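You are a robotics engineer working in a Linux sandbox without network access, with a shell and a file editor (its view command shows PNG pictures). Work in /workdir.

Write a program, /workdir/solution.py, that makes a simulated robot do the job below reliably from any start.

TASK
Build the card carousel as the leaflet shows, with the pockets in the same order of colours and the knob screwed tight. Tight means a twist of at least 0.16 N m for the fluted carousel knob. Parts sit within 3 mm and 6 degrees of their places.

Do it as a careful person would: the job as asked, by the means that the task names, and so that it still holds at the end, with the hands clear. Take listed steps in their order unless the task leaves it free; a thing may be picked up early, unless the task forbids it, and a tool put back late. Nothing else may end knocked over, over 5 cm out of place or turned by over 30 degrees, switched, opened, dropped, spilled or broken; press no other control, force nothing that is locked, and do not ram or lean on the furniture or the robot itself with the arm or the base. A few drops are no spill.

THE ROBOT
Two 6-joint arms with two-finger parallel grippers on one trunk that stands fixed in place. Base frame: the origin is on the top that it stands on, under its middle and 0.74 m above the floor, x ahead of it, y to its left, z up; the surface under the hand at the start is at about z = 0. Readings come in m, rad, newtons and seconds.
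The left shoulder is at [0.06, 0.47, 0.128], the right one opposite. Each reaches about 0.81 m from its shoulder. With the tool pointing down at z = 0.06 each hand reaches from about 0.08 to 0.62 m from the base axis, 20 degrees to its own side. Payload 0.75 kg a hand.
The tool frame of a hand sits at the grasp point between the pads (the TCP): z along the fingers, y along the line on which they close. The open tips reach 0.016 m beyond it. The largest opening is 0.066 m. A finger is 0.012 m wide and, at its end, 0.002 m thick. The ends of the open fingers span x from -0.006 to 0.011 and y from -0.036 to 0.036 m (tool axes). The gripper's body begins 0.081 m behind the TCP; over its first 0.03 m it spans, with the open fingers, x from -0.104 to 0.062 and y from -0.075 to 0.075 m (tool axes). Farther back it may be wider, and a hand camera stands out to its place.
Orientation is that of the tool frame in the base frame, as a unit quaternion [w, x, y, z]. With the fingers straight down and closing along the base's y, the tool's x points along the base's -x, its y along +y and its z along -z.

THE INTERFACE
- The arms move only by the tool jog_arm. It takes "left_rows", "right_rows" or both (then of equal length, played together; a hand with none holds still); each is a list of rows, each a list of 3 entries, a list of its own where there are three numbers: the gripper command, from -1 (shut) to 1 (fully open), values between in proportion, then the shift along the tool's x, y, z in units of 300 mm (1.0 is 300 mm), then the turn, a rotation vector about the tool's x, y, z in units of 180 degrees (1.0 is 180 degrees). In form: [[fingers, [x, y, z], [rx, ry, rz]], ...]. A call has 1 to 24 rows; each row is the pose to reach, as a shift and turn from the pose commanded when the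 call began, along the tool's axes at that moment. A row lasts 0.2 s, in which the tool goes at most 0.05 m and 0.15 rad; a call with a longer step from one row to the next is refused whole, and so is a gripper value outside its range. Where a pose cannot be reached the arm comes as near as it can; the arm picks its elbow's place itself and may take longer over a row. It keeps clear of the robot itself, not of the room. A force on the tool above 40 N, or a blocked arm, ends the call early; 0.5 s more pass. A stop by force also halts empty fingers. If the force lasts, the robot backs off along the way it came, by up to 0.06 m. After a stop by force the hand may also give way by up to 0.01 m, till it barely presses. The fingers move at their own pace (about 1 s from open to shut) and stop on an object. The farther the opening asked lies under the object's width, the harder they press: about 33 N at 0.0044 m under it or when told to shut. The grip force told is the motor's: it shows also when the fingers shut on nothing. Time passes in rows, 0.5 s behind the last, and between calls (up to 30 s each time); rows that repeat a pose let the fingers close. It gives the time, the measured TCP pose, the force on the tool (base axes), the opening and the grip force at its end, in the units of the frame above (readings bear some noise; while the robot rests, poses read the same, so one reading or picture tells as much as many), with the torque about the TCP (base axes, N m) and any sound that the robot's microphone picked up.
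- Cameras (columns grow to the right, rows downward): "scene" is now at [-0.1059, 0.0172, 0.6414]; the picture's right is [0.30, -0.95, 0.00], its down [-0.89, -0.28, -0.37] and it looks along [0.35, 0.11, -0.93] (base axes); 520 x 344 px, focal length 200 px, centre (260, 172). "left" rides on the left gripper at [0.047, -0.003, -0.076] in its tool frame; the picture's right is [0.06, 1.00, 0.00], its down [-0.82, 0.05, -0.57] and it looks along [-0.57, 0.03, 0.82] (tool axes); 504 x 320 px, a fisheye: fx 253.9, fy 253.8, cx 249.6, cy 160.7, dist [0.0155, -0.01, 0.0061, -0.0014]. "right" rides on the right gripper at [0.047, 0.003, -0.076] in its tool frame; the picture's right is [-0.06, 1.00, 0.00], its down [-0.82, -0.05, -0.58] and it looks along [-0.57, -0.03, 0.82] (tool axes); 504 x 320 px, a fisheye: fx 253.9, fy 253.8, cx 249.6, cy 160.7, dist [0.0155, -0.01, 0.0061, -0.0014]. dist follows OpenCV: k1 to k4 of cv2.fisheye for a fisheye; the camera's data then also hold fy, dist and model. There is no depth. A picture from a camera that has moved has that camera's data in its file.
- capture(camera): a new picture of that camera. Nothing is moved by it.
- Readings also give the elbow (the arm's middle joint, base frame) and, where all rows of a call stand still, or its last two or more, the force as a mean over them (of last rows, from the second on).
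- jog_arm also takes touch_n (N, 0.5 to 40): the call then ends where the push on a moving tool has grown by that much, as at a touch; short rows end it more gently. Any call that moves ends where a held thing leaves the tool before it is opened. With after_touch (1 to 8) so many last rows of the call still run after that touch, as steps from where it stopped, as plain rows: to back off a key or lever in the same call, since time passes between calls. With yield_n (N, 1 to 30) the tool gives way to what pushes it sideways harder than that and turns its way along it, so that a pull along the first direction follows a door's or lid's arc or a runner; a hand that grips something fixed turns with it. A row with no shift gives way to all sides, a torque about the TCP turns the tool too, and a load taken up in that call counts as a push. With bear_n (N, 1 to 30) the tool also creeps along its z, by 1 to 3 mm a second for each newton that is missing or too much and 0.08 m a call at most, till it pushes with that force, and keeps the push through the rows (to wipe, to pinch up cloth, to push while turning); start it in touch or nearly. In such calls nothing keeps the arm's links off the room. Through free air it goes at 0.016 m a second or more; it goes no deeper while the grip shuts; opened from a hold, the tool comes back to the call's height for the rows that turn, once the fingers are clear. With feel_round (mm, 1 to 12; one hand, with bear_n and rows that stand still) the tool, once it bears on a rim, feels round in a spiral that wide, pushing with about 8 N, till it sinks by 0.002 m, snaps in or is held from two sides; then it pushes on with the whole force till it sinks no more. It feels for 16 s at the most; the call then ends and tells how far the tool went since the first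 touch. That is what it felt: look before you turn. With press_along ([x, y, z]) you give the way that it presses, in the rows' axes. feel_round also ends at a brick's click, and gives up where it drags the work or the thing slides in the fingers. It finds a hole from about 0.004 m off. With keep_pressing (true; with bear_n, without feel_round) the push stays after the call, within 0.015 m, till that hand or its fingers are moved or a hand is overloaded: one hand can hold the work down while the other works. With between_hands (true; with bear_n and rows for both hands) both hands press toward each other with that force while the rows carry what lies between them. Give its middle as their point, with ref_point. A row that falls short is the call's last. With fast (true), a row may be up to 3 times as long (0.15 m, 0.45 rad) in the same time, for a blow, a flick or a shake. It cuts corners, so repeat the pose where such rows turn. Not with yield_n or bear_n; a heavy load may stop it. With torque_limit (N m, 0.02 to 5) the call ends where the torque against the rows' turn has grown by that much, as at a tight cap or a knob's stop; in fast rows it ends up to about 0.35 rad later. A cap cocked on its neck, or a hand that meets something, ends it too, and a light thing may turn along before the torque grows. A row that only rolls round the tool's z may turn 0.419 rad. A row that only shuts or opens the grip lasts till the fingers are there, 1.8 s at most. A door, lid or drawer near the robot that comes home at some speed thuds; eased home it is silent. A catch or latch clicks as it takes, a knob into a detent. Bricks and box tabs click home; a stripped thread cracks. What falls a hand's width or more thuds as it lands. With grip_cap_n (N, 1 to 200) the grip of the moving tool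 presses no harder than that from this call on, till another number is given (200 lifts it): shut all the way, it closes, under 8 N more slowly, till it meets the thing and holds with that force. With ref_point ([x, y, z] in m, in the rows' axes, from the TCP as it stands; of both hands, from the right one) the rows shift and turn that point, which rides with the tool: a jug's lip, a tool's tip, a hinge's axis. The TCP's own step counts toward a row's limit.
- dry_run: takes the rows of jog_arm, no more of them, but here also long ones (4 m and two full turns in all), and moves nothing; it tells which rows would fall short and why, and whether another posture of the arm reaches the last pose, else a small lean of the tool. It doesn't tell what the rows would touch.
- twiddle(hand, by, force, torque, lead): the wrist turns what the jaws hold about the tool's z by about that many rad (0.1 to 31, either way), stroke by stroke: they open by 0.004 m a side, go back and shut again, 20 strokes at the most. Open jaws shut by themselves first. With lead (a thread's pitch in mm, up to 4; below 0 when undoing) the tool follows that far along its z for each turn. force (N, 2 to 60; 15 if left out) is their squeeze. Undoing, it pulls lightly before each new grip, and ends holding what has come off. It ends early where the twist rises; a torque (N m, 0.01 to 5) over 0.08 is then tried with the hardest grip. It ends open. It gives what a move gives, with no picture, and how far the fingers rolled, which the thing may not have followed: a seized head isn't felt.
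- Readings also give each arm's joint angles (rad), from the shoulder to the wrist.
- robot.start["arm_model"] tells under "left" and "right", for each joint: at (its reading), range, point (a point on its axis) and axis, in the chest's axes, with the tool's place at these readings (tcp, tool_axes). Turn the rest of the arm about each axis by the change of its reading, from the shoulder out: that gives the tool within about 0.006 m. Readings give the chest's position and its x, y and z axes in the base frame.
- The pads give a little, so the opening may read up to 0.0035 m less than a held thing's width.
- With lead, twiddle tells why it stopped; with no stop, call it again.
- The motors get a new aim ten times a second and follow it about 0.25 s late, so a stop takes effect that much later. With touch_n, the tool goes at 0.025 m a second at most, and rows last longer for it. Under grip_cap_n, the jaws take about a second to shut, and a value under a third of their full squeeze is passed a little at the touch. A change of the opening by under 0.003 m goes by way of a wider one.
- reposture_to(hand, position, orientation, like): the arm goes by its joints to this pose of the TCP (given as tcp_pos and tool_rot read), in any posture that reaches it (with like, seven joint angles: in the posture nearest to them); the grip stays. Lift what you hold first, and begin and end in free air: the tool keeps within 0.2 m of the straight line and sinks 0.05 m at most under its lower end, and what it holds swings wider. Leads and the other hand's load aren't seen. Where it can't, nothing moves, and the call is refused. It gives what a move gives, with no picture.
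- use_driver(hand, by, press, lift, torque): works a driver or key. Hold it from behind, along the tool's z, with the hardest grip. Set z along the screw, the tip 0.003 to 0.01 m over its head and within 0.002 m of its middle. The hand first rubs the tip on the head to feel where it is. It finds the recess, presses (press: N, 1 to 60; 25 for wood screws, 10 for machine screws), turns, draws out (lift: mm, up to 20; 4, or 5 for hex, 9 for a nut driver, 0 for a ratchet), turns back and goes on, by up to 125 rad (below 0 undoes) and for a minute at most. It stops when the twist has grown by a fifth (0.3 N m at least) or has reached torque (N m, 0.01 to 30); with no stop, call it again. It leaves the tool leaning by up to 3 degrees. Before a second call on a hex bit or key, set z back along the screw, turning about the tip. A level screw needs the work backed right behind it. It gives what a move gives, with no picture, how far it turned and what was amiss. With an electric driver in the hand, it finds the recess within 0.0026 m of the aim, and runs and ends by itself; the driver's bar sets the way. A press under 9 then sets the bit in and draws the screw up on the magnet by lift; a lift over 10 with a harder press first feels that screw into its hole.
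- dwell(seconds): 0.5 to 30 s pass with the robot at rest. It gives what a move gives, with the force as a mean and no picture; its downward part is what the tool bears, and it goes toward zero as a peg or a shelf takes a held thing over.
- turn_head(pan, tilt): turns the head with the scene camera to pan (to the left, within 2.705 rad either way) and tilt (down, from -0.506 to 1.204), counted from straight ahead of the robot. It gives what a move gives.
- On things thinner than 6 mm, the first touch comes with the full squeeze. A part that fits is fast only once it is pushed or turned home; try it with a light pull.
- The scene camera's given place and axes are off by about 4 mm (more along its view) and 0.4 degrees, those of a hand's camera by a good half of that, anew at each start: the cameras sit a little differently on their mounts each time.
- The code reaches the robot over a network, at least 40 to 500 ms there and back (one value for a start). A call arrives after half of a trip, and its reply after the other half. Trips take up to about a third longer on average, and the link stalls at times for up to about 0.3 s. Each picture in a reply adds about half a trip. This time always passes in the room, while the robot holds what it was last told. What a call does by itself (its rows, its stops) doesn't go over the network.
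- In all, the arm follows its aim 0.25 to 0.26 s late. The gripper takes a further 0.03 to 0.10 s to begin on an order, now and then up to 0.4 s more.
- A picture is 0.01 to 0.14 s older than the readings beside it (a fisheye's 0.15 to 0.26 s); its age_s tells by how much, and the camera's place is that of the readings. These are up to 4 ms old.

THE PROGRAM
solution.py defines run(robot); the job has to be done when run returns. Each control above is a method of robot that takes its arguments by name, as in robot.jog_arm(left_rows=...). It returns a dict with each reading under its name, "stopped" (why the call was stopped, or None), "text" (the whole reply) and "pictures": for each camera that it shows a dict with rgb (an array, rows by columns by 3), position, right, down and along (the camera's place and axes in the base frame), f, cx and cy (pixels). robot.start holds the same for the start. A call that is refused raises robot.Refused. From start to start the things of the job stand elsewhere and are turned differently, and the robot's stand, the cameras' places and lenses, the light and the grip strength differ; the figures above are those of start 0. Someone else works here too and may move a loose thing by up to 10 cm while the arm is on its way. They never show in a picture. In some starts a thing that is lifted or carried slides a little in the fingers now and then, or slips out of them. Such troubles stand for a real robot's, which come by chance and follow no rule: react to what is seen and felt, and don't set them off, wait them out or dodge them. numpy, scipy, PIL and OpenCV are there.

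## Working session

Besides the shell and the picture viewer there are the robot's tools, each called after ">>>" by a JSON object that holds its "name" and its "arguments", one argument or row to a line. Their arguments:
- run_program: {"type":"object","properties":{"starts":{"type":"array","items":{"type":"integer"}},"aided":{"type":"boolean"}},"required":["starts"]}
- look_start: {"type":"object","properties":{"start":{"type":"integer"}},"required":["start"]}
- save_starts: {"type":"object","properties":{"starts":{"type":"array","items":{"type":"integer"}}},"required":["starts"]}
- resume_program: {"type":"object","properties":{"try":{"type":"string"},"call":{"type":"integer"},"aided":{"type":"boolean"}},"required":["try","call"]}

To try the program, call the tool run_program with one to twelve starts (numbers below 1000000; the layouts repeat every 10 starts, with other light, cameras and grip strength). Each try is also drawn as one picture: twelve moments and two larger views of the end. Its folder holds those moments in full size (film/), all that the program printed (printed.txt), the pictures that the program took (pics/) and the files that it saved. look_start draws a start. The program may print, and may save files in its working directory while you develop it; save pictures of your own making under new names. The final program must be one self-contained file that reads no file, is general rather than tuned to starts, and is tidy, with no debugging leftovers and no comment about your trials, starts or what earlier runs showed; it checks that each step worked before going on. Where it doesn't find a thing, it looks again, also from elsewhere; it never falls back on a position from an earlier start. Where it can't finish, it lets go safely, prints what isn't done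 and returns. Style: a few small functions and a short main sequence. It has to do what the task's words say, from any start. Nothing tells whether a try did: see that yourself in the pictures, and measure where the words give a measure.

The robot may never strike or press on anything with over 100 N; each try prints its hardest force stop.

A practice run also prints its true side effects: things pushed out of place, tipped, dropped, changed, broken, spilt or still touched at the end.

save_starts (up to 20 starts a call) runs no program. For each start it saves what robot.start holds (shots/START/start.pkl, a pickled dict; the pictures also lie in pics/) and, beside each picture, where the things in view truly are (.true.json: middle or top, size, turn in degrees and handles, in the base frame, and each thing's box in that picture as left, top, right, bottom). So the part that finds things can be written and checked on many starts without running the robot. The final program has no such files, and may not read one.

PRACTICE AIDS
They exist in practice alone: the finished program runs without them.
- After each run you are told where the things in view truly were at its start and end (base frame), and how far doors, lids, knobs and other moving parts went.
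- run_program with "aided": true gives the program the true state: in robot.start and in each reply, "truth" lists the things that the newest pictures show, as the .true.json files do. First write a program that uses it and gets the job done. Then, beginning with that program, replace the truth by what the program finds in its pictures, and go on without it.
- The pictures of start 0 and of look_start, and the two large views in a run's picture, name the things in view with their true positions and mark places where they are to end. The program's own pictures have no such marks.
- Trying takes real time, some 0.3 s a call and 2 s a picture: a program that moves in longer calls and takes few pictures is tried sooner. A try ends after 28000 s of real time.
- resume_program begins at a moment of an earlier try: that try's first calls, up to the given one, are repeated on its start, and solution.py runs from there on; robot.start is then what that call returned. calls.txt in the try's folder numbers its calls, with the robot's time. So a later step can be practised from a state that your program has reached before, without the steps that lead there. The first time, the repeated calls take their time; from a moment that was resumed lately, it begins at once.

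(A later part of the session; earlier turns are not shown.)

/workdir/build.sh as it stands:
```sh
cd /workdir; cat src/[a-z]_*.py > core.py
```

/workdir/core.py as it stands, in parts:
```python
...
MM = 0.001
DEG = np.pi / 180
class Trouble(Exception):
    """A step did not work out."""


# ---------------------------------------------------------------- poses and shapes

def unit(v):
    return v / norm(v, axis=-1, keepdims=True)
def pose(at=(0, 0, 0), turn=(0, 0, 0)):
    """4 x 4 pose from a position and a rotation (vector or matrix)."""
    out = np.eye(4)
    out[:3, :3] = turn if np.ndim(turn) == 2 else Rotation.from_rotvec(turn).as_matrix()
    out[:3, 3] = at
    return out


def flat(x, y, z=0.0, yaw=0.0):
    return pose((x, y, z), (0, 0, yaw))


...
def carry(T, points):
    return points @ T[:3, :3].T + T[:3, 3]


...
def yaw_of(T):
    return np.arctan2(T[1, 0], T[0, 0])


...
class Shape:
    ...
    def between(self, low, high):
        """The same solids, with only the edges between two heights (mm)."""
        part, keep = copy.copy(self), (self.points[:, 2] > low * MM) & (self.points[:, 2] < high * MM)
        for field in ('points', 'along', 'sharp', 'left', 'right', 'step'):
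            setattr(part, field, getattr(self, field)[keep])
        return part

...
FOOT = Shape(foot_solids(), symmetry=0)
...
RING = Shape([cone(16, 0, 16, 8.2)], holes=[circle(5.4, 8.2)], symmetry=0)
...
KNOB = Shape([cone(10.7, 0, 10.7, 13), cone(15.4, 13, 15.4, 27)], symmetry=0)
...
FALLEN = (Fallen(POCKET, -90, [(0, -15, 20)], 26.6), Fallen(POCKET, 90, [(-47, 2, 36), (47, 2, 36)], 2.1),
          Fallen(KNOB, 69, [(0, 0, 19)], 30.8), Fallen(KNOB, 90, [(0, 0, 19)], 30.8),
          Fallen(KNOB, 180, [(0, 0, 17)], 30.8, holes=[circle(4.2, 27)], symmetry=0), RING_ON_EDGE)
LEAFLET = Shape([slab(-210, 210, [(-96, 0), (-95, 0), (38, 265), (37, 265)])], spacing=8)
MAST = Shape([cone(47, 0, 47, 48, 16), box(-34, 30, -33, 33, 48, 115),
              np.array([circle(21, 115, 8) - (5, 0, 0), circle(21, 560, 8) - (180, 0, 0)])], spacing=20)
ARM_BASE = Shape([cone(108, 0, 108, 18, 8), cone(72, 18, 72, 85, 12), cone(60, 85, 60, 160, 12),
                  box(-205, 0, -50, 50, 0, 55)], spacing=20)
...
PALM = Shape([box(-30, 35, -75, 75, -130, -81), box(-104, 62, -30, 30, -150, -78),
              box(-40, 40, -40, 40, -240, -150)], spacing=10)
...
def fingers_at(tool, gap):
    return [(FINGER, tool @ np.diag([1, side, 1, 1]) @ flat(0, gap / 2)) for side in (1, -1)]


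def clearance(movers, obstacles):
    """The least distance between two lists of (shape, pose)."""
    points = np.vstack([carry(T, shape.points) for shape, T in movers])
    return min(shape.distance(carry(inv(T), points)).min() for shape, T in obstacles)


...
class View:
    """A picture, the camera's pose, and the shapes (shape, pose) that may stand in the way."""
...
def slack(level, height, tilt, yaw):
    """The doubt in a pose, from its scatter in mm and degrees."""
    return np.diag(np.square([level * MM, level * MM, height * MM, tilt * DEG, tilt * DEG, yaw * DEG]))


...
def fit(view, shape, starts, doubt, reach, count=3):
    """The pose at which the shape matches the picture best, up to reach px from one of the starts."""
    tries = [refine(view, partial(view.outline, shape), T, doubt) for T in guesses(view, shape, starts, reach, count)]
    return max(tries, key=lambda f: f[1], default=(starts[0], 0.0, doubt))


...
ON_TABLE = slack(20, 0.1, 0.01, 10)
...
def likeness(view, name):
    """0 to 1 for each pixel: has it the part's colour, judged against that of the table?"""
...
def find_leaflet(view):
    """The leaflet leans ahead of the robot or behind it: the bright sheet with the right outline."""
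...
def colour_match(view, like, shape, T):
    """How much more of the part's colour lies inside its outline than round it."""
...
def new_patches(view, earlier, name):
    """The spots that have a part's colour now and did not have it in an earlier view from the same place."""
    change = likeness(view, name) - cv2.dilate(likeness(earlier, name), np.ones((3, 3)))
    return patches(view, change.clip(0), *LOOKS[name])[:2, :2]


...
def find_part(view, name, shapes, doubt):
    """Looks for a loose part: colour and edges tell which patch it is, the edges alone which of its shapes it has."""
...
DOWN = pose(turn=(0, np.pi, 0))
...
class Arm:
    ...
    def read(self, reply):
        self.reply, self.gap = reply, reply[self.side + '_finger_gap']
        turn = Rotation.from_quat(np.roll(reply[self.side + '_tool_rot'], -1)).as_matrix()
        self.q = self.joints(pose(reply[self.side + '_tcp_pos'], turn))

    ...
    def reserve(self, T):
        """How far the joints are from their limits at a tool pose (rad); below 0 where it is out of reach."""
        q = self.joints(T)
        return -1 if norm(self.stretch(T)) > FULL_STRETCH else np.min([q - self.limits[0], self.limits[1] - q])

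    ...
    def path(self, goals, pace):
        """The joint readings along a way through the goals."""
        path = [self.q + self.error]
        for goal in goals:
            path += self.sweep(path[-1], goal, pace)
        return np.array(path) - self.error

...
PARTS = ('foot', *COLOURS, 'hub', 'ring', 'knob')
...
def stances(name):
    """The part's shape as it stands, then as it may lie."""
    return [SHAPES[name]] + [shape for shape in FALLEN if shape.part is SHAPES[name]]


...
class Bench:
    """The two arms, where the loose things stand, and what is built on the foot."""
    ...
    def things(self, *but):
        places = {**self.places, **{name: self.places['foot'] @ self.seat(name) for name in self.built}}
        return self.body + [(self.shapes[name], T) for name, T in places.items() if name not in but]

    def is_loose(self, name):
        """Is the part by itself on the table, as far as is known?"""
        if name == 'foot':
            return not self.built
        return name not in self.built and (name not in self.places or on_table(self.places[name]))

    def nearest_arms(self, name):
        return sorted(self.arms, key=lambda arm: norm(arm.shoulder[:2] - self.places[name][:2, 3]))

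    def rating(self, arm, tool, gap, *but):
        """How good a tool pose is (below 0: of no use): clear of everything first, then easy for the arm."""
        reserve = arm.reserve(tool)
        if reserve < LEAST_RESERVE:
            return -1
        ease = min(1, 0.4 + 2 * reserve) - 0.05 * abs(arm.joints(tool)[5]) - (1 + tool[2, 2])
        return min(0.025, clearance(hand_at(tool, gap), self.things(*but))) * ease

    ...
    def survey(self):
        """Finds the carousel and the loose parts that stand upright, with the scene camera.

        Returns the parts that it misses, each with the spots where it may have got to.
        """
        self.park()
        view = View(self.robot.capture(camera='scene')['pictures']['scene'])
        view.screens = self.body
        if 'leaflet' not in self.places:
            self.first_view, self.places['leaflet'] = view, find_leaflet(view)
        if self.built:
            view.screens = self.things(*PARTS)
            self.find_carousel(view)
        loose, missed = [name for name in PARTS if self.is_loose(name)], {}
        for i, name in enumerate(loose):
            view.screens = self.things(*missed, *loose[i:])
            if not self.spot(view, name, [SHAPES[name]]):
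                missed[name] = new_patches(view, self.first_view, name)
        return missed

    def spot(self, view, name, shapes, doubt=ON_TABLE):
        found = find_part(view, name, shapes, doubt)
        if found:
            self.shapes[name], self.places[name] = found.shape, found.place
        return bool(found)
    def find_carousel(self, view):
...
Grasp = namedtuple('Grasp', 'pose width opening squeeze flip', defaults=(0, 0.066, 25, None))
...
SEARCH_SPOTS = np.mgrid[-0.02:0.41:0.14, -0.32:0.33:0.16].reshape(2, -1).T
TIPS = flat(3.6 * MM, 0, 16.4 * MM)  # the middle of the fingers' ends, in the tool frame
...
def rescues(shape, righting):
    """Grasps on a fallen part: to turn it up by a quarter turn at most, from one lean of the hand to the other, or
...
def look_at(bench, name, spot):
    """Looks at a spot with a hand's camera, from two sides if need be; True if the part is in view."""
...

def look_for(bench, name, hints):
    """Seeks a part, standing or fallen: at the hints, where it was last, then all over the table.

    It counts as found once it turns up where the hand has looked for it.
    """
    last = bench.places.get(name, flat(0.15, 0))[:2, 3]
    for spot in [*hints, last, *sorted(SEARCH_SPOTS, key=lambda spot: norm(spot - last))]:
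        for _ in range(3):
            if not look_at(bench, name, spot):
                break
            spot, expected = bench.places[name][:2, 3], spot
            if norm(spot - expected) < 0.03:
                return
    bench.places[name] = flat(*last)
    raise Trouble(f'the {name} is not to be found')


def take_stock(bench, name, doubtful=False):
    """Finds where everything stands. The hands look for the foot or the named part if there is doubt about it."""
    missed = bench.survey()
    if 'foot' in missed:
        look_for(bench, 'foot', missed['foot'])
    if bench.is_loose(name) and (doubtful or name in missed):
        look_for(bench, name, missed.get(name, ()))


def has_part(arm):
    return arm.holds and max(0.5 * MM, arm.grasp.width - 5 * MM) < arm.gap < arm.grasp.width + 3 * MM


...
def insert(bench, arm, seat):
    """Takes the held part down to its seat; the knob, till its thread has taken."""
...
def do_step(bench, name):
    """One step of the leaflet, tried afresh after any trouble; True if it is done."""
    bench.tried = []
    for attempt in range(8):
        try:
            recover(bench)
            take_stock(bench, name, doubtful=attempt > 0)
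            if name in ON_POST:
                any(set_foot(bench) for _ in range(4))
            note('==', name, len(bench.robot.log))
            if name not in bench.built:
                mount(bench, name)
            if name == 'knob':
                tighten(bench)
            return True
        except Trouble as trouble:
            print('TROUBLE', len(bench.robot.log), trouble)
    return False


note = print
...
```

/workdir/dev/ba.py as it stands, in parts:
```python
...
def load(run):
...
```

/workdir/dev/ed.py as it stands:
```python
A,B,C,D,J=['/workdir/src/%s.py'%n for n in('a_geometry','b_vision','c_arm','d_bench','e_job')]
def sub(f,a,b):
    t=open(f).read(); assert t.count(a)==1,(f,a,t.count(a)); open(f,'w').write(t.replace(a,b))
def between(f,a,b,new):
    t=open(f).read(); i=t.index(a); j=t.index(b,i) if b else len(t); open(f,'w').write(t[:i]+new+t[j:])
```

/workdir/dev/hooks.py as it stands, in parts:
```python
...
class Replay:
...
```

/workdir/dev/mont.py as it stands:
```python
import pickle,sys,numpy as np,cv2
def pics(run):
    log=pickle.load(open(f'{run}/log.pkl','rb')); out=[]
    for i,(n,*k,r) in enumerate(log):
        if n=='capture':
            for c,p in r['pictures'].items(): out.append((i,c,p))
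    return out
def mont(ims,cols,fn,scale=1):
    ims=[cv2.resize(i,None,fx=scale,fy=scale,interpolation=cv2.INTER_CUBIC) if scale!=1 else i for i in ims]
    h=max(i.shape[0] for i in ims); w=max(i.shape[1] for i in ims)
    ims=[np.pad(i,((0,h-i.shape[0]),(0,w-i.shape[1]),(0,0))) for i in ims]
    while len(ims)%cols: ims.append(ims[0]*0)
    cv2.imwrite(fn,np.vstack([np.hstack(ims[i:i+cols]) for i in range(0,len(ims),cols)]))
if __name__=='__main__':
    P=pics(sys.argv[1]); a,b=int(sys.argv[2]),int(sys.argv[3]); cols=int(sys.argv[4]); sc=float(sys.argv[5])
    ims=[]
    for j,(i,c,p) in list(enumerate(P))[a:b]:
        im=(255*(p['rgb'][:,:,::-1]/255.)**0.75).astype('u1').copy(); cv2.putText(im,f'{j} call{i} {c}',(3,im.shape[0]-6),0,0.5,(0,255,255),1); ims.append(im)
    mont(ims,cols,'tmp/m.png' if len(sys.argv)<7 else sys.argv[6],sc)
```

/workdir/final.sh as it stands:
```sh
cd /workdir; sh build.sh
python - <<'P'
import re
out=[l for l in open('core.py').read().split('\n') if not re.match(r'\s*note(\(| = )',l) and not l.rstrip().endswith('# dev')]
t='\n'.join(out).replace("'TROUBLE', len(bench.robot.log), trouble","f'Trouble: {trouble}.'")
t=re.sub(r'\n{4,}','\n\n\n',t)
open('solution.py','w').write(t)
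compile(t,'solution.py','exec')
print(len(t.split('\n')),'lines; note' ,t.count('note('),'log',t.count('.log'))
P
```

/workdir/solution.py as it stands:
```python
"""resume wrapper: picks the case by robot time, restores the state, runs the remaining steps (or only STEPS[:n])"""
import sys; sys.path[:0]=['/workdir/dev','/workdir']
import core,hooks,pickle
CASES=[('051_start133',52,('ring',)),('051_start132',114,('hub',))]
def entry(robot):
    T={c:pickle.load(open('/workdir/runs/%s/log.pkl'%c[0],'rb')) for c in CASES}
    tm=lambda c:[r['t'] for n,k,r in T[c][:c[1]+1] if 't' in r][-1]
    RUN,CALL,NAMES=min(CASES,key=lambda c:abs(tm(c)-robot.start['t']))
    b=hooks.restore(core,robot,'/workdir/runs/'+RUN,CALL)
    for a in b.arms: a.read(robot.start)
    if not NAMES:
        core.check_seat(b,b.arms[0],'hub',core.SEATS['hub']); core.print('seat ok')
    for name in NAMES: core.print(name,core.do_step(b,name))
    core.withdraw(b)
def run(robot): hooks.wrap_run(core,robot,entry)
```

View /workdir/tmp/m.png

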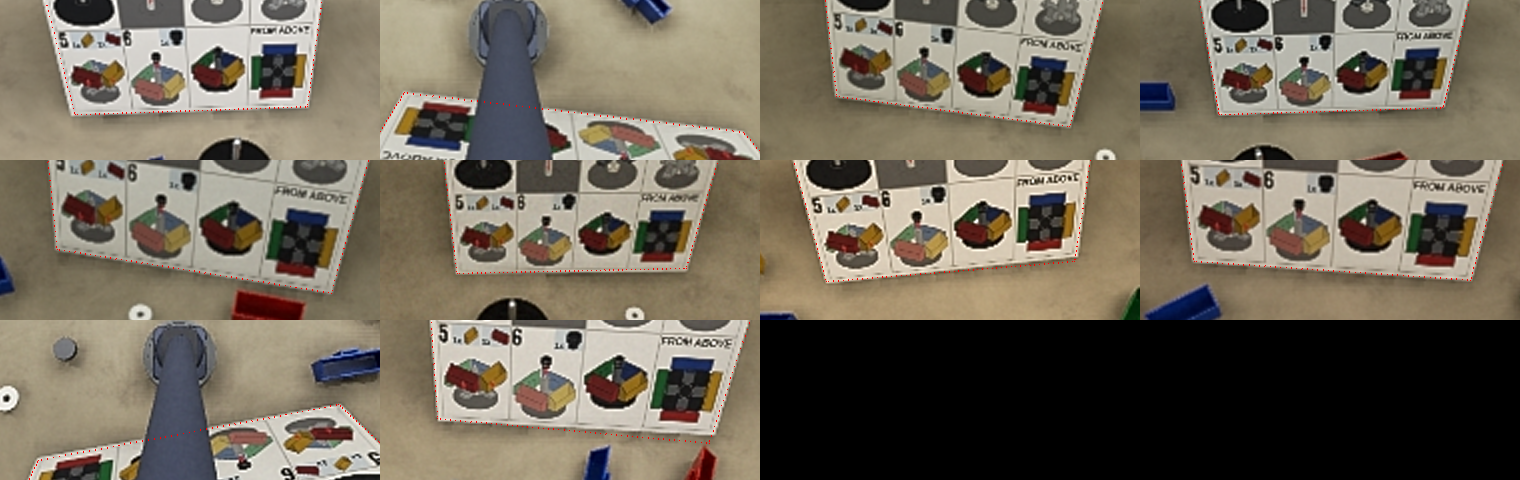

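```bash
cd /workdir && cat > tmp/e18.py <<'P'
from ed import *
sub(A,'''    """A step did not work out."""
''','''    """A step did not work out."""


class Lost(Trouble):
    """A part is nowhere to be seen."""
''')
open(B,'a').write('''

def find_ring_on(view, foot):
    """The ring's pose if it has come down on the slope of the foot, else None."""
    perches = [foot @ flat(0, 0, 0, yaw * DEG) @ pose((r * MM, 0, (18.7 - 0.144 * r) * MM), (0, 0.144, 0))
               for r in range(36, 67, 6) for yaw in range(0, 360, 8)]
    found, share, _ = fit(view, RING, perches, slack(3, 0.5, 1, 1), 1)
    note('on foot', round(share, 2), round(colour_match(view, likeness(view, 'ring'), RING, found), 2))
    return found if share * colour_match(view, likeness(view, 'ring'), RING, found) > 0.35 else None
''')
sub(D,"""                missed[name] = new_patches(view, self.first_view, name)
""","""                missed[name] = new_patches(view, self.first_view, name)
        if 'ring' in missed and 'foot' not in missed:
            perch = find_ring_on(view, self.places['foot'])
            if perch is not None:
                self.shapes['ring'], self.places['ring'] = RING, perch
                del missed['ring']
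""")
between(J,"def look_for(","def has_part(",'''def look_for(bench, name, hints):
    """Seeks a part, standing or fallen: at the hints, where it was last, then all over the table.

    It counts as found once it turns up where the hand has looked for it.
    """
    shape, place = bench.shapes[name], bench.places.get(name, flat(0.15, 0))
    for spot in [*hints, place[:2, 3], *sorted(SEARCH_SPOTS, key=lambda spot: norm(spot - place[:2, 3]))]:
        for _ in range(3):
            if not look_at(bench, name, spot):
                break
            spot, expected = bench.places[name][:2, 3], spot
            if norm(spot - expected) < 0.03:
                return True
    bench.shapes[name], bench.places[name] = shape, place
    return False


def take_stock(bench, name, doubtful=False):
    """Finds where everything stands. The hands look for the foot or the named part if there is doubt about it."""
    missed = bench.survey()
    for part in dict.fromkeys(('foot', name)):
        if part in missed and not look_for(bench, part, missed[part]):
            raise Lost(f'the {part} is not to be found')
    if doubtful and name not in missed and bench.is_loose(name):
        look_for(bench, name, ())


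''')
sub(J,"""            print('TROUBLE', len(bench.robot.log), trouble)
""","""            print('TROUBLE', len(bench.robot.log), trouble)
            if isinstance(trouble, Lost):
                break
""")
P
PYTHONPATH=dev python tmp/e18.py && sh build.sh && cat > tmp/t_perch.py <<'P'
import sys; sys.path[:0]=['/workdir/dev','/workdir']
import core,pickle,numpy as np,glob,cv2
from core import *
np.set_printoptions(precision=3,suppress=True)
out=[]
core.note=lambda *a: out.append(a[1:]) if a[0]=='on foot' else None
err=[]
for run in ['runs/053_start133']+sorted(glob.glob('runs/051_*'))+sorted(glob.glob('runs/048_*'))+sorted(glob.glob('runs/04[3-6]_*'))[:40]:
    try: L=pickle.load(open(run+'/log.pkl','rb'))
    except Exception: continue
    R=[r for n,k,r in L if n=='capture' and k['camera']=='scene']
    if not R: continue
    v=View(R[0]['pictures']['scene']); body=[(MAST,np.eye(4))]+[(ARM_BASE,flat(.06,y)) for y in(.47,-.47)]; v.screens=body
    T=find_leaflet(v); v.screens=body+[(LEAFLET,T)]
    t=[t for n,k,r in L for t in (r.get('truth') or []) if 'leaf' in t['name']][:1]
    if t: err.append([*((T[:2,3]-t[0]['centre'][:2])*1000).round(),round(yaw_of(T)/DEG-t[0]['yaw'])])
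    f=find_part(v,'foot',[FOOT],ON_TABLE)
    if not f: print(run,'no foot'); continue
    v.screens=v.screens+[(FOOT,f.place)]
    r=find_part(v,'ring',[RING],ON_TABLE)
    P=find_ring_on(v,f.place)
    if P is not None or '053' in run: print(run,'ring',r and (r.place[:2,3],r.score),'perch',None if P is None else P[:3,3],out[-1])
print(sorted(round(a*b,2) for a,b in out)[-8:]); print(len(err),np.min(err,0),np.max(err,0))
P
export OMP_NUM_THREADS=1; timeout 500 python tmp/t_perch.py
```

```text
runs/053_start133 ring None perch [ 0.163 -0.022  0.013] (np.float64(1.0), np.float32(0.76))
[np.float64(-0.0), np.float64(0.0), np.float64(-0.0), np.float64(0.0), np.float64(-0.0), np.float64(0.0), np.float64(0.0), np.float64(0.76)]
11 [-2. -2. -2.] [12.  7.  1.]
```

>>> {"name": "resume_program", "arguments": {
  "try": "051_start133",
  "call": 52,
  "aided": true
}}

```text
start 133: the program ran to its end; ended at 945 s after 334 calls; force stops 0; side effects: none; picture: runs/055_start133/film.png
truly, at the start (base frame, m): carousel foot middle [0.186, 0.058, 0.057], turned -10.0 degrees; white thrust ring middle [0.204, -0.337, 0.004], turned -40.0 degrees; grey carousel hub middle [0.064, 0.304, 0.035], turned -61.0 degrees; red card pocket middle [0.202, -0.136, 0.025], turned 105.0 degrees; yellow card pocket middle [0.191, 0.298, 0.025], turned -92.0 degrees; blue card pocket middle [0.348, 0.278, 0.025], turned -90.0 degrees; green card pocket middle [0.057, -0.328, 0.025], turned -167.0 degrees; fluted carousel knob middle [0.05, -0.117, 0.014], turned -1.0 degrees
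truly, at the end (base frame, m): carousel foot middle [0.179, 0.011, 0.057], turned -9.0 degrees; white thrust ring middle [0.18, 0.011, 0.026], turned 11.0 degrees; grey carousel hub middle [0.064, 0.304, 0.035], turned -61.0 degrees; red card pocket middle [0.202, -0.136, 0.025], turned 105.0 degrees; yellow card pocket middle [0.191, 0.298, 0.025], turned -92.0 degrees; blue card pocket middle [0.348, 0.278, 0.025], turned -90.0 degrees; green card pocket middle [0.057, -0.328, 0.025], turned -167.0 degrees; fluted carousel knob middle [0.05, -0.117, 0.014], turned -1.0 degrees
TROUBLE 15 the ring is not where it was
TROUBLE 279 the ring is not where it was
ring True
```

```bash
cd /workdir; grep -v "^find\|  part" runs/055_start133/notes.txt | head -30 | cut -c1-150
```

```text
foot [179.5  15.6] [179.5  15.6] [7.8 7.8] {'red': 9}
== ring 4
post 0.89 [89. 74. 23. 42.] [-0.  -0.2 -0. ] 0.1
post 0.75 [75. 68. 46. 75.] [-0.  -0.1  0. ] 0.2
TROUBLE 15 the ring is not where it was
foot [179.5  15.6] [179.5  15.6] [7.8 7.8] {'red': 9}
== ring 265
post 0.85 [85. 38. 39. 35.] [ 0.   0.2 -0.1] 0.0
post 0.83 [77. 50. 83. 71.] [0.  0.1 0. ] 0.1
TROUBLE 279 the ring is not where it was
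on foot 1.0 0.76
foot [179.5  15.6] [179.5  15.6] [7.9 7.9] {'red': 9}
== ring 282
gap 0.0304 [ 0.2 -0.1 -0.4 -4.2 -0.8 -7.5]
  hold 0.91 [-1.2  0.3  0.6  0.3 -0.1  0.4]
  hold 0.67 [-0.8  0.2  1.5  0.5  0.2  0.4]
  hold 0.88 [-0.9  0.2  1.5  0.3  0.3  0.4]
  hold 0.86 [-1.   0.3  1.3  0.6  0.1  0.4]
lined up [-0.6 -0.2  3.6] [-0.1  0.   0.2]
  lag 2.7
  lag 2.1
  hold 0.84 [-1.1  0.2  1.   0.2 -0.1  0.3]
stage [ 0.2 -1.4 -6.5]
  lag 3.0
  lag 2.5
  lag 4.3
  lag 4.1
  lag 1.7
  lag 2.1
  lag 2.8
```

```bash
cd /workdir && sh final.sh && awk 'length>120{print FILENAME": "FNR}' solution.py; python - <<'P'
import ast,re
t=open('solution.py').read()
names=set()
for n in ast.walk(ast.parse(t)):
    if isinstance(n,(ast.FunctionDef,ast.ClassDef)): names.add(n.name)
    if isinstance(n,ast.Name) and isinstance(n.ctx,ast.Store): names.add(n.id)
    if isinstance(n,ast.alias): names.add(n.asname or n.name)
print([n for n in names if len(re.findall(r'\b'+re.escape(n)+r'\b',t))<2])
P
grep -n "print\|open(\|truth" solution.py; cp solution.py tmp/final_056.py; cp -r src tmp/src_056
```

```text
1350 lines; note 0 log 0
['run', 'product']
1320:            print(f'Trouble: {trouble}.')
1340:            print(f'Trouble: {trouble}.')
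1341:    print('Not done: the hands are not both empty and clear.')
1349:    print(f'Not done: {", ".join(undone)}.' if undone else 'The carousel is built and its knob is tight.')
```

>>> {"name": "run_program", "arguments": {
  "starts": [200,201,202,203,204,205,206,207,208,209]
}}

```text
start 200: the program ran to its end; ended at 924 s after 521 calls; force stops 0; side effects: none; picture: runs/056_start200/film.png
truly, at the start (base frame, m): carousel foot middle [0.239, -0.035, 0.057], turned -19.0 degrees; white thrust ring middle [0.168, -0.173, 0.004], turned 40.0 degrees; grey carousel hub middle [0.053, 0.266, 0.035], turned 79.0 degrees; red card pocket middle [0.066, -0.099, 0.025], turned 84.0 degrees; yellow card pocket middle [0.196, 0.356, 0.025], turned -125.0 degrees; blue card pocket middle [0.204, 0.102, 0.025], turned 163.0 degrees; green card pocket middle [0.17, -0.274, 0.025], turned 120.0 degrees; fluted carousel knob middle [0.048, -0.229, 0.014], turned 28.0 degrees; leaflet middle [0.46, 0.045, 0.133], turned -87.0 degrees
truly, at the end (base frame, m): carousel foot middle [0.187, -0.018, 0.057], turned -45.0 degrees; white thrust ring middle [0.188, -0.017, 0.026], turned 32.0 degrees; grey carousel hub middle [0.188, -0.018, 0.066], turned 23.0 degrees; red card pocket middle [0.211, -0.073, 0.064], turned 24.0 degrees; yellow card pocket middle [0.243, 0.005, 0.064], turned 113.0 degrees; blue card pocket middle [0.165, 0.037, 0.064], turned -158.0 degrees; green card pocket middle [0.133, -0.041, 0.064], turned -67.0 degrees; fluted carousel knob middle [0.187, -0.018, 0.115], turned -7.0 degrees
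Trouble: the foot is not where it was.
The carousel is built and its knob is tight.

start 201: the program ran to its end; ended at 850 s after 450 calls; force stops 0; side effects: none; picture: runs/056_start201/film.png
truly, at the start (base frame, m): carousel foot middle [0.122, 0.093, 0.057], turned 92.0 degrees; white thrust ring middle [0.157, 0.222, 0.004], turned -164.0 degrees; grey carousel hub middle [0.214, -0.126, 0.035], turned 9.0 degrees; red card pocket middle [0.247, 0.214, 0.025], turned -101.0 degrees; yellow card pocket middle [0.242, -0.281, 0.025], turned 43.0 degrees; blue card pocket middle [0.06, -0.167, 0.025], turned 40.0 degrees; green card pocket middle [0.196, 0.341, 0.025], turned 168.0 degrees; fluted carousel knob middle [0.095, 0.223, 0.014], turned 138.0 degrees
truly, at the end (base frame, m): carousel foot middle [0.184, 0.023, 0.057], turned 77.0 degrees; white thrust ring middle [0.184, 0.022, 0.026], turned 116.0 degrees; grey carousel hub middle [0.185, 0.023, 0.066], turned 31.0 degrees; red card pocket middle [0.154, 0.073, 0.064], turned -149.0 degrees; yellow card pocket middle [0.134, -0.008, 0.064], turned -59.0 degrees; blue card pocket middle [0.216, -0.028, 0.064], turned 31.0 degrees; green card pocket middle [0.236, 0.053, 0.064], turned 121.0 degrees; fluted carousel knob middle [0.184, 0.023, 0.115], turned 122.0 degrees
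The carousel is built and its knob is tight.

start 202: the program ran to its end; ended at 917 s after 499 calls; force stops 0; side effects: none; picture: runs/056_start202/film.png
truly, at the start (base frame, m): carousel foot middle [0.164, -0.053, 0.057], turned -43.0 degrees; white thrust ring middle [0.29, -0.251, 0.004], turned -36.0 degrees; grey carousel hub middle [0.063, 0.257, 0.035], turned 176.0 degrees; red card pocket middle [0.078, -0.238, 0.025], turned 122.0 degrees; yellow card pocket middle [0.261, 0.379, 0.025], turned 161.0 degrees; blue card pocket middle [0.151, 0.124, 0.025], turned 130.0 degrees; green card pocket middle [0.134, -0.345, 0.025], turned -165.0 degrees; fluted carousel knob middle [-0.017, -0.253, 0.014], turned 155.0 degrees; leaflet middle [0.48, -0.005, 0.133], turned -99.0 degrees
truly, at the end (base frame, m): carousel foot middle [0.233, -0.017, 0.057], turned -53.0 degrees; white thrust ring middle [0.233, -0.016, 0.026], turned 1.0 degrees; grey carousel hub middle [0.233, -0.017, 0.066], turned 125.0 degrees; red card pocket middle [0.268, -0.065, 0.064], turned 38.0 degrees; yellow card pocket middle [0.282, 0.017, 0.064], turned 124.0 degrees; blue card pocket middle [0.199, 0.031, 0.064], turned -145.0 degrees; green card pocket middle [0.185, -0.051, 0.064], turned -55.0 degrees; fluted carousel knob middle [0.233, -0.017, 0.115], turned 65.0 degrees
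Trouble: the ring is not where it was.
The carousel is built and its knob is tight.

start 203: the program ran to its end; ended at 840 s after 452 calls; force stops 0; side effects: none; picture: runs/056_start203/film.png
truly, at the start (base frame, m): carousel foot middle [0.186, 0.058, 0.057], turned -10.0 degrees; white thrust ring middle [0.204, -0.337, 0.004], turned -40.0 degrees; grey carousel hub middle [0.064, 0.304, 0.035], turned -61.0 degrees; red card pocket middle [0.202, -0.136, 0.025], turned 105.0 degrees; yellow card pocket middle [0.191, 0.298, 0.025], turned -92.0 degrees; blue card pocket middle [0.348, 0.278, 0.025], turned -90.0 degrees; green card pocket middle [0.057, -0.328, 0.025], turned -167.0 degrees; fluted carousel knob middle [0.05, -0.117, 0.014], turned -1.0 degrees
truly, at the end (base frame, m): carousel foot middle [0.166, 0.011, 0.057], turned -39.0 degrees; white thrust ring middle [0.166, 0.01, 0.026], turned -36.0 degrees; grey carousel hub middle [0.166, 0.011, 0.066], turned -70.0 degrees; red card pocket middle [0.187, -0.045, 0.064], turned 19.0 degrees; yellow card pocket middle [0.222, 0.032, 0.064], turned 110.0 degrees; blue card pocket middle [0.146, 0.067, 0.064], turned -160.0 degrees; green card pocket middle [0.11, -0.009, 0.064], turned -71.0 degrees; fluted carousel knob middle [0.166, 0.011, 0.115], turned 79.0 degrees
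The carousel is built and its knob is tight.

start 204: the program ran to its end; ended at 881 s after 510 calls; force stops 0; side effects: none; picture: runs/056_start204/film.png
truly, at the start (base frame, m): carousel foot middle [0.145, -0.052, 0.057], turned 87.0 degrees; white thrust ring middle [0.314, 0.082, 0.004], turned -176.0 degrees; grey carousel hub middle [0.111, 0.271, 0.035], turned 161.0 degrees; red card pocket middle [0.308, -0.099, 0.025], turned -103.0 degrees; yellow card pocket middle [0.211, 0.089, 0.025], turned 25.0 degrees; blue card pocket middle [0.36, 0.321, 0.025], turned -72.0 degrees; green card pocket middle [0.097, -0.25, 0.025], turned -97.0 degrees; fluted carousel knob middle [0.009, -0.302, 0.014], turned -68.0 degrees; leaflet middle [0.487, -0.009, 0.133], turned -101.0 degrees
truly, at the end (base frame, m): carousel foot middle [0.149, -0.046, 0.057], turned 23.0 degrees; white thrust ring middle [0.148, -0.046, 0.026], turned 90.0 degrees; grey carousel hub middle [0.149, -0.046, 0.066], turned 78.0 degrees; red card pocket middle [0.136, -0.104, 0.064], turned -12.0 degrees; yellow card pocket middle [0.207, -0.058, 0.064], turned 78.0 degrees; blue card pocket middle [0.161, 0.013, 0.064], turned 168.0 degrees; green card pocket middle [0.091, -0.034, 0.064], turned -102.0 degrees; fluted carousel knob middle [0.149, -0.046, 0.115], turned -150.0 degrees
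Trouble: the foot is not where it was.
The carousel is built and its knob is tight.

start 205: the program ran to its end; ended at 917 s after 497 calls; force stops 0; side effects: none; picture: runs/056_start205/film.png
truly, at the start (base frame, m): carousel foot middle [0.21, 0.004, 0.057], turned -179.0 degrees; white thrust ring middle [0.242, -0.209, 0.004], turned 31.0 degrees; grey carousel hub middle [0.006, 0.154, 0.035], turned 143.0 degrees; red card pocket middle [0.098, -0.263, 0.025], turned -155.0 degrees; yellow card pocket middle [0.232, 0.374, 0.025], turned -24.0 degrees; blue card pocket middle [0.176, 0.174, 0.025], turned -107.0 degrees; green card pocket middle [0.155, -0.139, 0.025], turned 146.0 degrees; fluted carousel knob middle [0.036, -0.096, 0.014], turned -9.0 degrees
truly, at the end (base frame, m): carousel foot middle [0.199, 0.001, 0.057], turned 144.0 degrees; white thrust ring middle [0.199, 0.001, 0.026], turned 85.0 degrees; grey carousel hub middle [0.199, 0.002, 0.066], turned 103.0 degrees; red card pocket middle [0.212, -0.056, 0.064], turned 12.0 degrees; yellow card pocket middle [0.258, 0.015, 0.064], turned 102.0 degrees; blue card pocket middle [0.186, 0.06, 0.064], turned -167.0 degrees; green card pocket middle [0.141, -0.011, 0.064], turned -77.0 degrees; fluted carousel knob middle [0.199, 0.001, 0.115], turned -42.0 degrees; leaflet middle [0.429, -0.102, 0.133], turned -89.0 degrees
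Trouble: the foot is not where it was.
The carousel is built and its knob is tight.

start 206: the program ran to its end; ended at 1023 s after 531 calls; force stops 0; side effects: none; picture: runs/056_start206/film.png
truly, at the start (base frame, m): carousel foot middle [0.129, 0.009, 0.057], turned -87.0 degrees; white thrust ring middle [-0.011, -0.168, 0.004], turned -157.0 degrees; grey carousel hub middle [0.032, 0.243, 0.035], turned 37.0 degrees; red card pocket middle [0.138, -0.152, 0.025], turned -77.0 degrees; yellow card pocket middle [0.315, 0.365, 0.025], turned 93.0 degrees; blue card pocket middle [0.203, 0.296, 0.025], turned 91.0 degrees; green card pocket middle [0.212, -0.28, 0.025], turned 149.0 degrees; fluted carousel knob middle [0.028, -0.26, 0.014], turned 39.0 degrees; leaflet middle [0.407, 0.011, 0.133], turned -83.0 degrees
truly, at the end (base frame, m): carousel foot middle [0.175, 0.004, 0.057], turned -113.0 degrees; white thrust ring middle [0.176, 0.004, 0.026], turned 114.0 degrees; grey carousel hub middle [0.176, 0.004, 0.066], turned 14.0 degrees; red card pocket middle [0.191, -0.053, 0.064], turned 14.0 degrees; yellow card pocket middle [0.233, 0.018, 0.064], turned 104.0 degrees; blue card pocket middle [0.162, 0.062, 0.064], turned -167.0 degrees; green card pocket middle [0.118, -0.011, 0.064], turned -76.0 degrees; fluted carousel knob middle [0.175, 0.004, 0.115], turned -21.0 degrees
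Trouble: the foot is not where it was.
The carousel is built and its knob is tight.

start 207: the program ran to its end; ended at 916 s after 321 calls; force stops 0; side effects: none; picture: runs/056_start207/film.png
truly, at the start (base frame, m): carousel foot middle [0.193, -0.016, 0.057], turned -26.0 degrees; white thrust ring middle [0.08, -0.296, 0.004], turned -155.0 degrees; grey carousel hub middle [0.072, 0.272, 0.035], turned 53.0 degrees; red card pocket middle [0.029, -0.132, 0.025], turned -29.0 degrees; yellow card pocket middle [0.261, 0.291, 0.025], turned -34.0 degrees; blue card pocket middle [0.267, 0.174, 0.025], turned -60.0 degrees; green card pocket middle [0.263, -0.344, 0.025], turned -167.0 degrees; fluted carousel knob middle [0.188, -0.204, 0.014], turned 7.0 degrees; leaflet middle [0.446, -0.046, 0.133], turned -95.0 degrees
truly, at the end (base frame, m): carousel foot middle [0.193, -0.017, 0.057], turned -26.0 degrees; white thrust ring middle [0.193, -0.016, 0.026], turned -126.0 degrees; grey carousel hub middle [0.193, -0.017, 0.066], turned 46.0 degrees; red card pocket middle [0.065, -0.079, 0.017], turned -23.0 degrees; yellow card pocket middle [0.234, 0.026, 0.064], turned 137.0 degrees; blue card pocket middle [0.15, 0.024, 0.064], turned -134.0 degrees; green card pocket middle [0.151, -0.059, 0.064], turned -44.0 degrees; fluted carousel knob middle [0.188, -0.204, 0.014], turned 7.0 degrees
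Trouble: the ring is not where it was.
Trouble: the right arm fell short: stopped in row 7 (right hand): the held thing left the tool; the commanded pose is now the measured one.
Trouble: the red cannot be got at.
Trouble: the red cannot be got at.
Trouble: the red cannot be got at.
Trouble: the red cannot be got at.
Trouble: the red cannot be got at.
Trouble: the red cannot be got at.
Trouble: the red cannot be got at.
Not done: red, knob.

start 208: the program ran to its end; ended at 908 s after 445 calls; force stops 0; side effects: none; picture: runs/056_start208/film.png
truly, at the start (base frame, m): carousel foot middle [0.15, -0.042, 0.057], turned 70.0 degrees; white thrust ring middle [-0.056, 0.24, 0.004], turned 49.0 degrees; grey carousel hub middle [0.216, -0.272, 0.035], turned -15.0 degrees; red card pocket middle [0.205, 0.177, 0.025], turned -170.0 degrees; yellow card pocket middle [0.076, -0.315, 0.025], turned -106.0 degrees; blue card pocket middle [-0.006, -0.24, 0.025], turned -80.0 degrees; green card pocket middle [0.278, 0.325, 0.025], turned 94.0 degrees; fluted carousel knob middle [0.011, 0.162, 0.014], turned -154.0 degrees
truly, at the end (base frame, m): carousel foot middle [0.188, -0.005, 0.057], turned 53.0 degrees; white thrust ring middle [0.188, -0.005, 0.026], turned 61.0 degrees; grey carousel hub middle [0.188, -0.005, 0.066], turned 27.0 degrees; red card pocket middle [0.162, 0.048, 0.064], turned -154.0 degrees; yellow card pocket middle [0.135, -0.031, 0.064], turned -63.0 degrees; blue card pocket middle [0.215, -0.059, 0.064], turned 26.0 degrees; green card pocket middle [0.241, 0.021, 0.064], turned 117.0 degrees; fluted carousel knob middle [0.188, -0.005, 0.115], turned -123.0 degrees
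The carousel is built and its knob is tight.

start 209: the program ran to its end; ended at 833 s after 441 calls; force stops 0; side effects: none; picture: runs/056_start209/film.png
truly, at the start (base frame, m): carousel foot middle [0.106, -0.137, 0.057], turned 173.0 degrees; white thrust ring middle [0.177, -0.342, 0.004], turned -123.0 degrees; grey carousel hub middle [0.203, 0.109, 0.035], turned 54.0 degrees; red card pocket middle [0.25, -0.256, 0.025], turned -18.0 degrees; yellow card pocket middle [0.285, 0.291, 0.025], turned -6.0 degrees; blue card pocket middle [0.252, -0.113, 0.025], turned 168.0 degrees; green card pocket middle [0.055, -0.291, 0.025], turned 90.0 degrees; fluted carousel knob middle [-0.016, -0.178, 0.014], turned -38.0 degrees; leaflet middle [0.454, -0.096, 0.133], turned -94.0 degrees
truly, at the end (base frame, m): carousel foot middle [0.174, 0.006, 0.057], turned 156.0 degrees; white thrust ring middle [0.175, 0.005, 0.026], turned -108.0 degrees; grey carousel hub middle [0.174, 0.005, 0.066], turned -67.0 degrees; red card pocket middle [0.229, 0.028, 0.064], turned 113.0 degrees; yellow card pocket middle [0.151, 0.06, 0.064], turned -157.0 degrees; blue card pocket middle [0.12, -0.018, 0.064], turned -67.0 degrees; green card pocket middle [0.198, -0.05, 0.064], turned 23.0 degrees; fluted carousel knob middle [0.174, 0.006, 0.115], turned -126.0 degrees; leaflet middle [0.454, -0.096, 0.133], turned -94.0 degrees
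The carousel is built and its knob is tight.
```

```bash
cd /workdir; ls runs/056_start207 runs/056_start207/pics | head -12; ls runs/056_start207/pics/*.png | tail -28 | xargs -n1 basename | tr '\n' ' '; tail -75 runs/056_start207/calls.txt | awk '{printf "%s:%s ",$1,substr($4,1,3)}'; python - <<'P'
import sys,glob,cv2; sys.path.insert(0,'dev')
from mont import mont
f=sorted(glob.glob('runs/056_start207/pics/*.png'))[-20:-11]
mont([cv2.resize(cv2.imread(x),(504,320)) for x in f],3,'tmp/m.png'); print(f)
P
```

```text
runs/056_start207:
calls.txt
film
film.png
pics
printed.txt
solution.py

runs/056_start207/pics:
000_left.json
000_left.png
000_right.json
249_left.png 251_left.png 253_left.png 259_left.png 263_left.png 266_left.png 269_left.png 271_left.png 276_left.png 281_scene.png 288_right.png 290_right.png 293_right.png 300_right.png 309_scene.png 314_right.png 318_scene.png 323_right.png 327_scene.png 332_right.png 336_scene.png 341_right.png 344_scene.png 349_right.png 352_scene.png 357_right.png 360_scene.png 365_right.png 247:cap 248:jog 249:cap 250:jog 251:cap 252:jog 253:jog 254:jog 255:jog 256:jog 257:jog 258:cap 259:jog 260:rep 261:jog 262:jog 263:jog 264:jog 265:jog 266:cap 267:dry 268:jog 269:jog 270:jog 271:cap 272:jog 273:jog 274:cap 275:dry 276:jog 277:jog 278:jog 279:cap 280:jog 281:jog 282:cap 283:dry 284:jog 285:jog 286:jog 287:cap 288:jog 289:jog 290:cap 291:dry 292:jog 293:jog 294:jog 295:cap 296:jog 297:jog 298:cap 299:dry 300:jog 301:jog 302:jog 303:cap 304:jog 305:jog 306:cap 307:dry 308:jog 309:jog 310:jog 311:cap 312:jog 313:jog 314:cap 315:dry 316:jog 317:jog 318:jog 319:cap 320:jog 321:jog ['runs/056_start207/pics/276_left.png', 'runs/056_start207/pics/281_scene.png', 'runs/056_start207/pics/288_right.png', 'runs/056_start207/pics/290_right.png',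 'runs/056_start207/pics/293_right.png', 'runs/056_start207/pics/300_right.png', 'runs/056_start207/pics/309_scene.png', 'runs/056_start207/pics/314_right.png', 'runs/056_start207/pics/318_scene.png']
```

View /workdir/tmp/m.png

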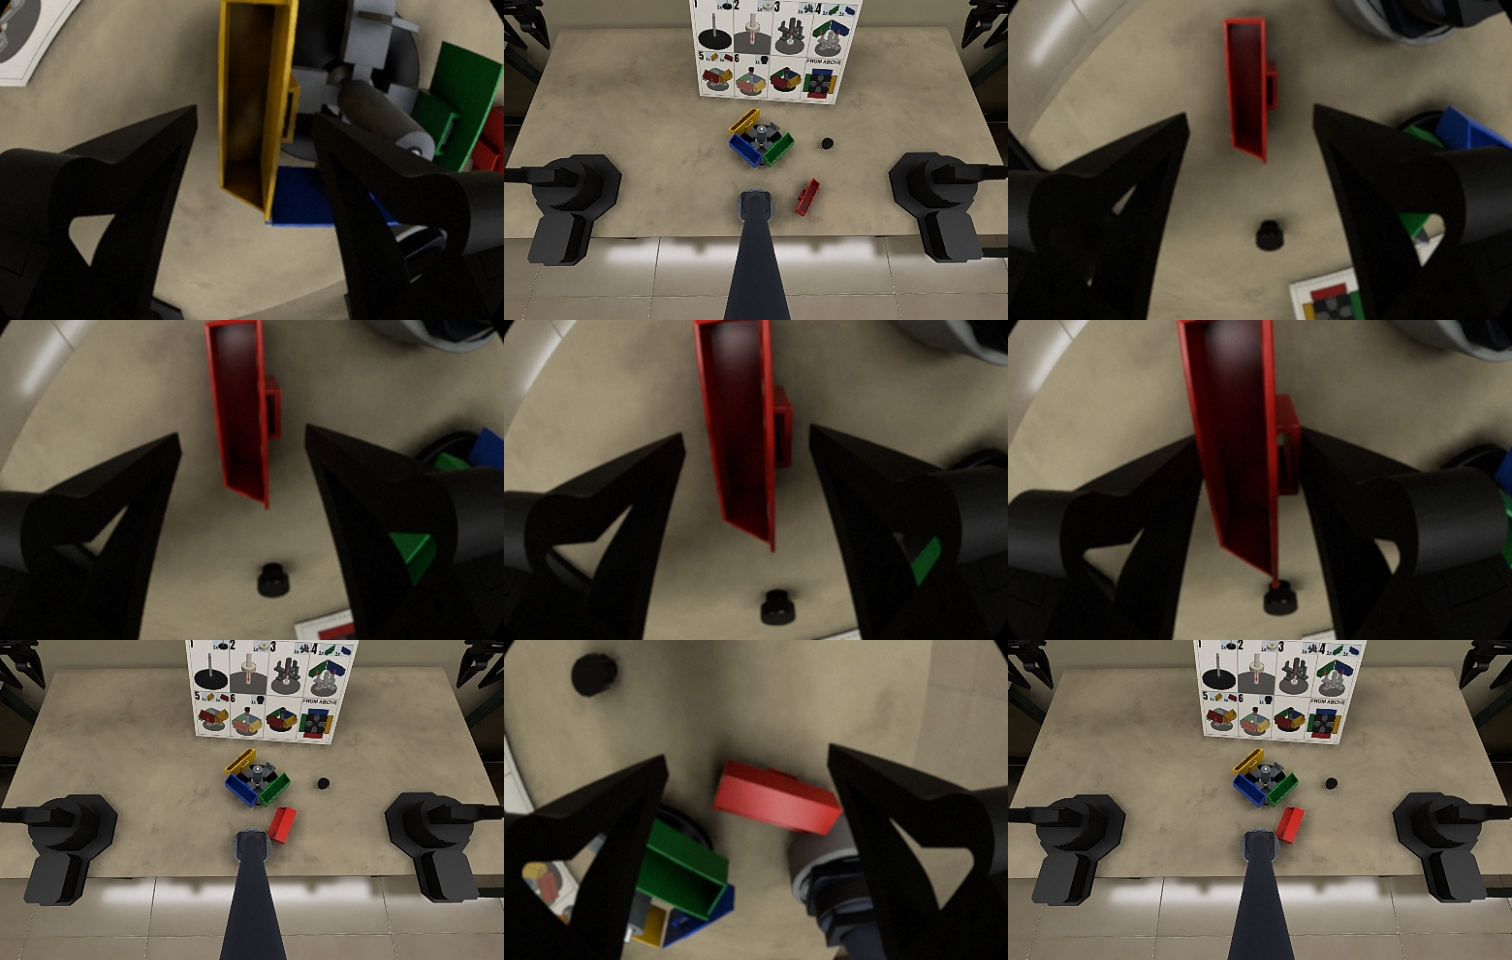

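```bash
cd /workdir && cat > tmp/t_207.py <<'P'
import sys; sys.path[:0]=['/workdir/dev','/workdir']
import core,hooks,pickle,json,numpy as np,cv2
from core import *
core.note=print
np.set_printoptions(precision=3,suppress=True)
def pic(f):
    d=json.load(open(f+'.json')); d['rgb']=cv2.imread(f+'.png')[:,:,::-1].copy(); return d
R=hooks.Replay('runs/051_start137'); b=Bench(R)
v=View(pic('runs/056_start207/pics/309_scene')); v.screens=b.body
b.places['leaflet']=find_leaflet(v); b.built=['ring','hub','green','blue','yellow']; b.places['foot']=flat(.193,-.017,0,.8)
v.screens=b.things(*PARTS); b.find_carousel(v); v.screens=b.things()
b.spot(v,'knob',[KNOB]); b.spot(v,'red',stances('red'))
print({n:(T[:3,3],round(yaw_of(T)/DEG)) for n,T in b.places.items()},b.shapes['red'].angle)
pickle.dump((b.places,FALLEN.index(b.shapes['red'])),open('tmp/s207.pkl','wb'))
names=['mast','baseL','baseR']+[n for n in {**b.places,**dict.fromkeys(b.built)} if n!='red']
for righting in (True,False):
  for G in rescues(b.shapes['red'],righting):
    tool=b.places['red']@G.pose; a=b.arms[1]
    c={n:(round(clearance(fingers_at(tool,G.opening),[t])*1000),round(clearance([(PALM,tool)],[t])*1000)) for n,t in zip(names,b.things('red'))}
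    print(righting,tool[:3,3],tool[:3,2],'res',round(a.reserve(tool),2),round(b.arms[0].reserve(tool),2),'rating',round(b.rating(a,tool,G.opening,'red'),4),{n:x for n,x in c.items() if min(x)<15})
P
timeout 300 python tmp/t_207.py
```

```text
carousel 6 0.7
carousel 40 0.83
find knob
  part 0 [ 189.395 -197.338   -0.   ] 0.92 0.83
find red
  part 0 [ 67.109 -55.821  -0.   ] 0.7 0.25
  part -90 [ 69.355 -76.116  -0.001] 0.69 0.64
  part 90 [ 67.481 -75.039  -0.001] 0.96 0.89
{'leaflet': (array([ 0.453, -0.039, -0.   ]), -93), 'foot': (array([ 0.194, -0.013,  0.   ]), -133), 'knob': (array([ 0.189, -0.197,  0.   ]), 0), 'red': (array([ 0.067, -0.075,  0.   ]), 158)} 90
True [ 0.119 -0.073  0.025] [-0.245 -0.594 -0.766] res 0.36 0.31 rating -0.0021 {'foot': (15, 5), 'ring': (19, 10), 'hub': (-3, -2), 'green': (-1, 7), 'blue': (0, -1), 'yellow': (68, 1)}
True [ 0.032 -0.038  0.025] [-0.245 -0.594 -0.766] res 0.3 0.13 rating -0.0206 {'mast': (-27, -12), 'green': (19, 2), 'blue': (12, 0)}
False [ 0.118 -0.077  0.029] [-0.099 -0.239 -0.966] res 0.76 0.54 rating -0.0008 {'foot': (20, 11), 'hub': (4, 4), 'green': (-1, 9), 'blue': (18, 1)}
False [ 0.115 -0.083  0.031] [-0.099 -0.239 -0.966] res 0.11 0.57 rating -0.0004 {'foot': (21, 12), 'hub': (5, 8), 'green': (-1, 9), 'blue': (20, 2)}
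False [ 0.031 -0.041  0.029] [-0.099 -0.239 -0.966] res 0.68 0.36 rating -0.0269 {'mast': (-28, -14), 'green': (22, 11), 'blue': (31, 13)}
False [ 0.028 -0.047  0.031] [-0.099 -0.239 -0.966] res 0.29 0.66 rating -0.0226 {'mast': (-28, -15), 'green': (19, 11), 'blue': (33, 14)}
```

```bash
cd /workdir && cat > tmp/t_cover.py <<'P'
import sys; sys.path[:0]=['/workdir/dev','/workdir']
import core,hooks,pickle,numpy as np
from core import *
from multiprocessing import Pool
np.set_printoptions(precision=3,suppress=True)
R=hooks.Replay('runs/051_start137'); b=Bench(R)
P,i=pickle.load(open('tmp/s207.pkl','rb')); b.places=P; b.built=['ring','hub','green','blue','yellow']
def across(shape):
    pts,w={90:([(x,8,13.85) for x in(-32,0,32)],27.7),-90:([(x,0,25) for x in(-32,0,32)],50)}[shape.angle]
    return [Grasp(flat(*carry(shape.frame,np.array(p)*MM),yaw*DEG)@DOWN@pose(turn=(0,lean*DEG,0))@inv(TIPS),w*MM,(w+16)*MM) for p in pts for yaw in(0,180) for lean in range(-30,31,15)]
def leaned(shape):
    way=np.sign(shape.angle)
    return [Grasp(pose(h,(lean*DEG,0,0))@pose(turn=(0,side*DEG,0))@flat(0,0,-0.005,yaw*DEG)@DOWN@inv(TIPS),shape.width,shape.width+.017) for h in shape.handles for yaw in(-90,90) for lean in ((15,30) if way>0 else (-30,-15,0,15,30)) for side in (-15,0,15)]
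def best(opts,T):
    a=b.nearest_arms('red')[0]
    return max(b.rating(a,T@G.pose,G.opening,'red') for G in opts)
def one(c):
    s,T=FALLEN[c[0]],c[1]; b.shapes['red'],b.places['red']=s,T
    return [best(o,T) for o in (rescues(s,True)+rescues(s,False),across(s),leaned(s))]
print('207',np.array(one((i,P['red'])))*1000)
rng=np.random.default_rng(0); C=[]
while len(C)<160:
    k=len(C)%2; T=flat(rng.uniform(-.03,.3),rng.uniform(-.22,-.0),0,rng.uniform(0,6.28))
    if clearance([(FALLEN[k],T)],b.things('red'))>0.001 and clearance(b.things('red'),[(FALLEN[k],T)])>0.001: C.append((k,T))
with Pool(2) as p: X=np.array(p.map(one,C))
for k in (0,1):
    x=X[k::2]>0; print(FALLEN[k].angle,'now',x[:,0].mean(),'+across',(x[:,0]|x[:,1]).mean(),'+leaned',(x[:,0]|x[:,2]).mean(),'both',x.any(1).mean())
P
export OMP_NUM_THREADS=1; time timeout 560 python tmp/t_cover.py
```

```text
207 [-0.357  8.218 -0.291]
-90 now 0.8125 +across 0.9875 +leaned 1.0 both 1.0
90 now 0.9125 +across 0.9875 +leaned 0.95 both 0.9875
real	0m26.011s
user	0m43.251s
sys	0m0.648s
```

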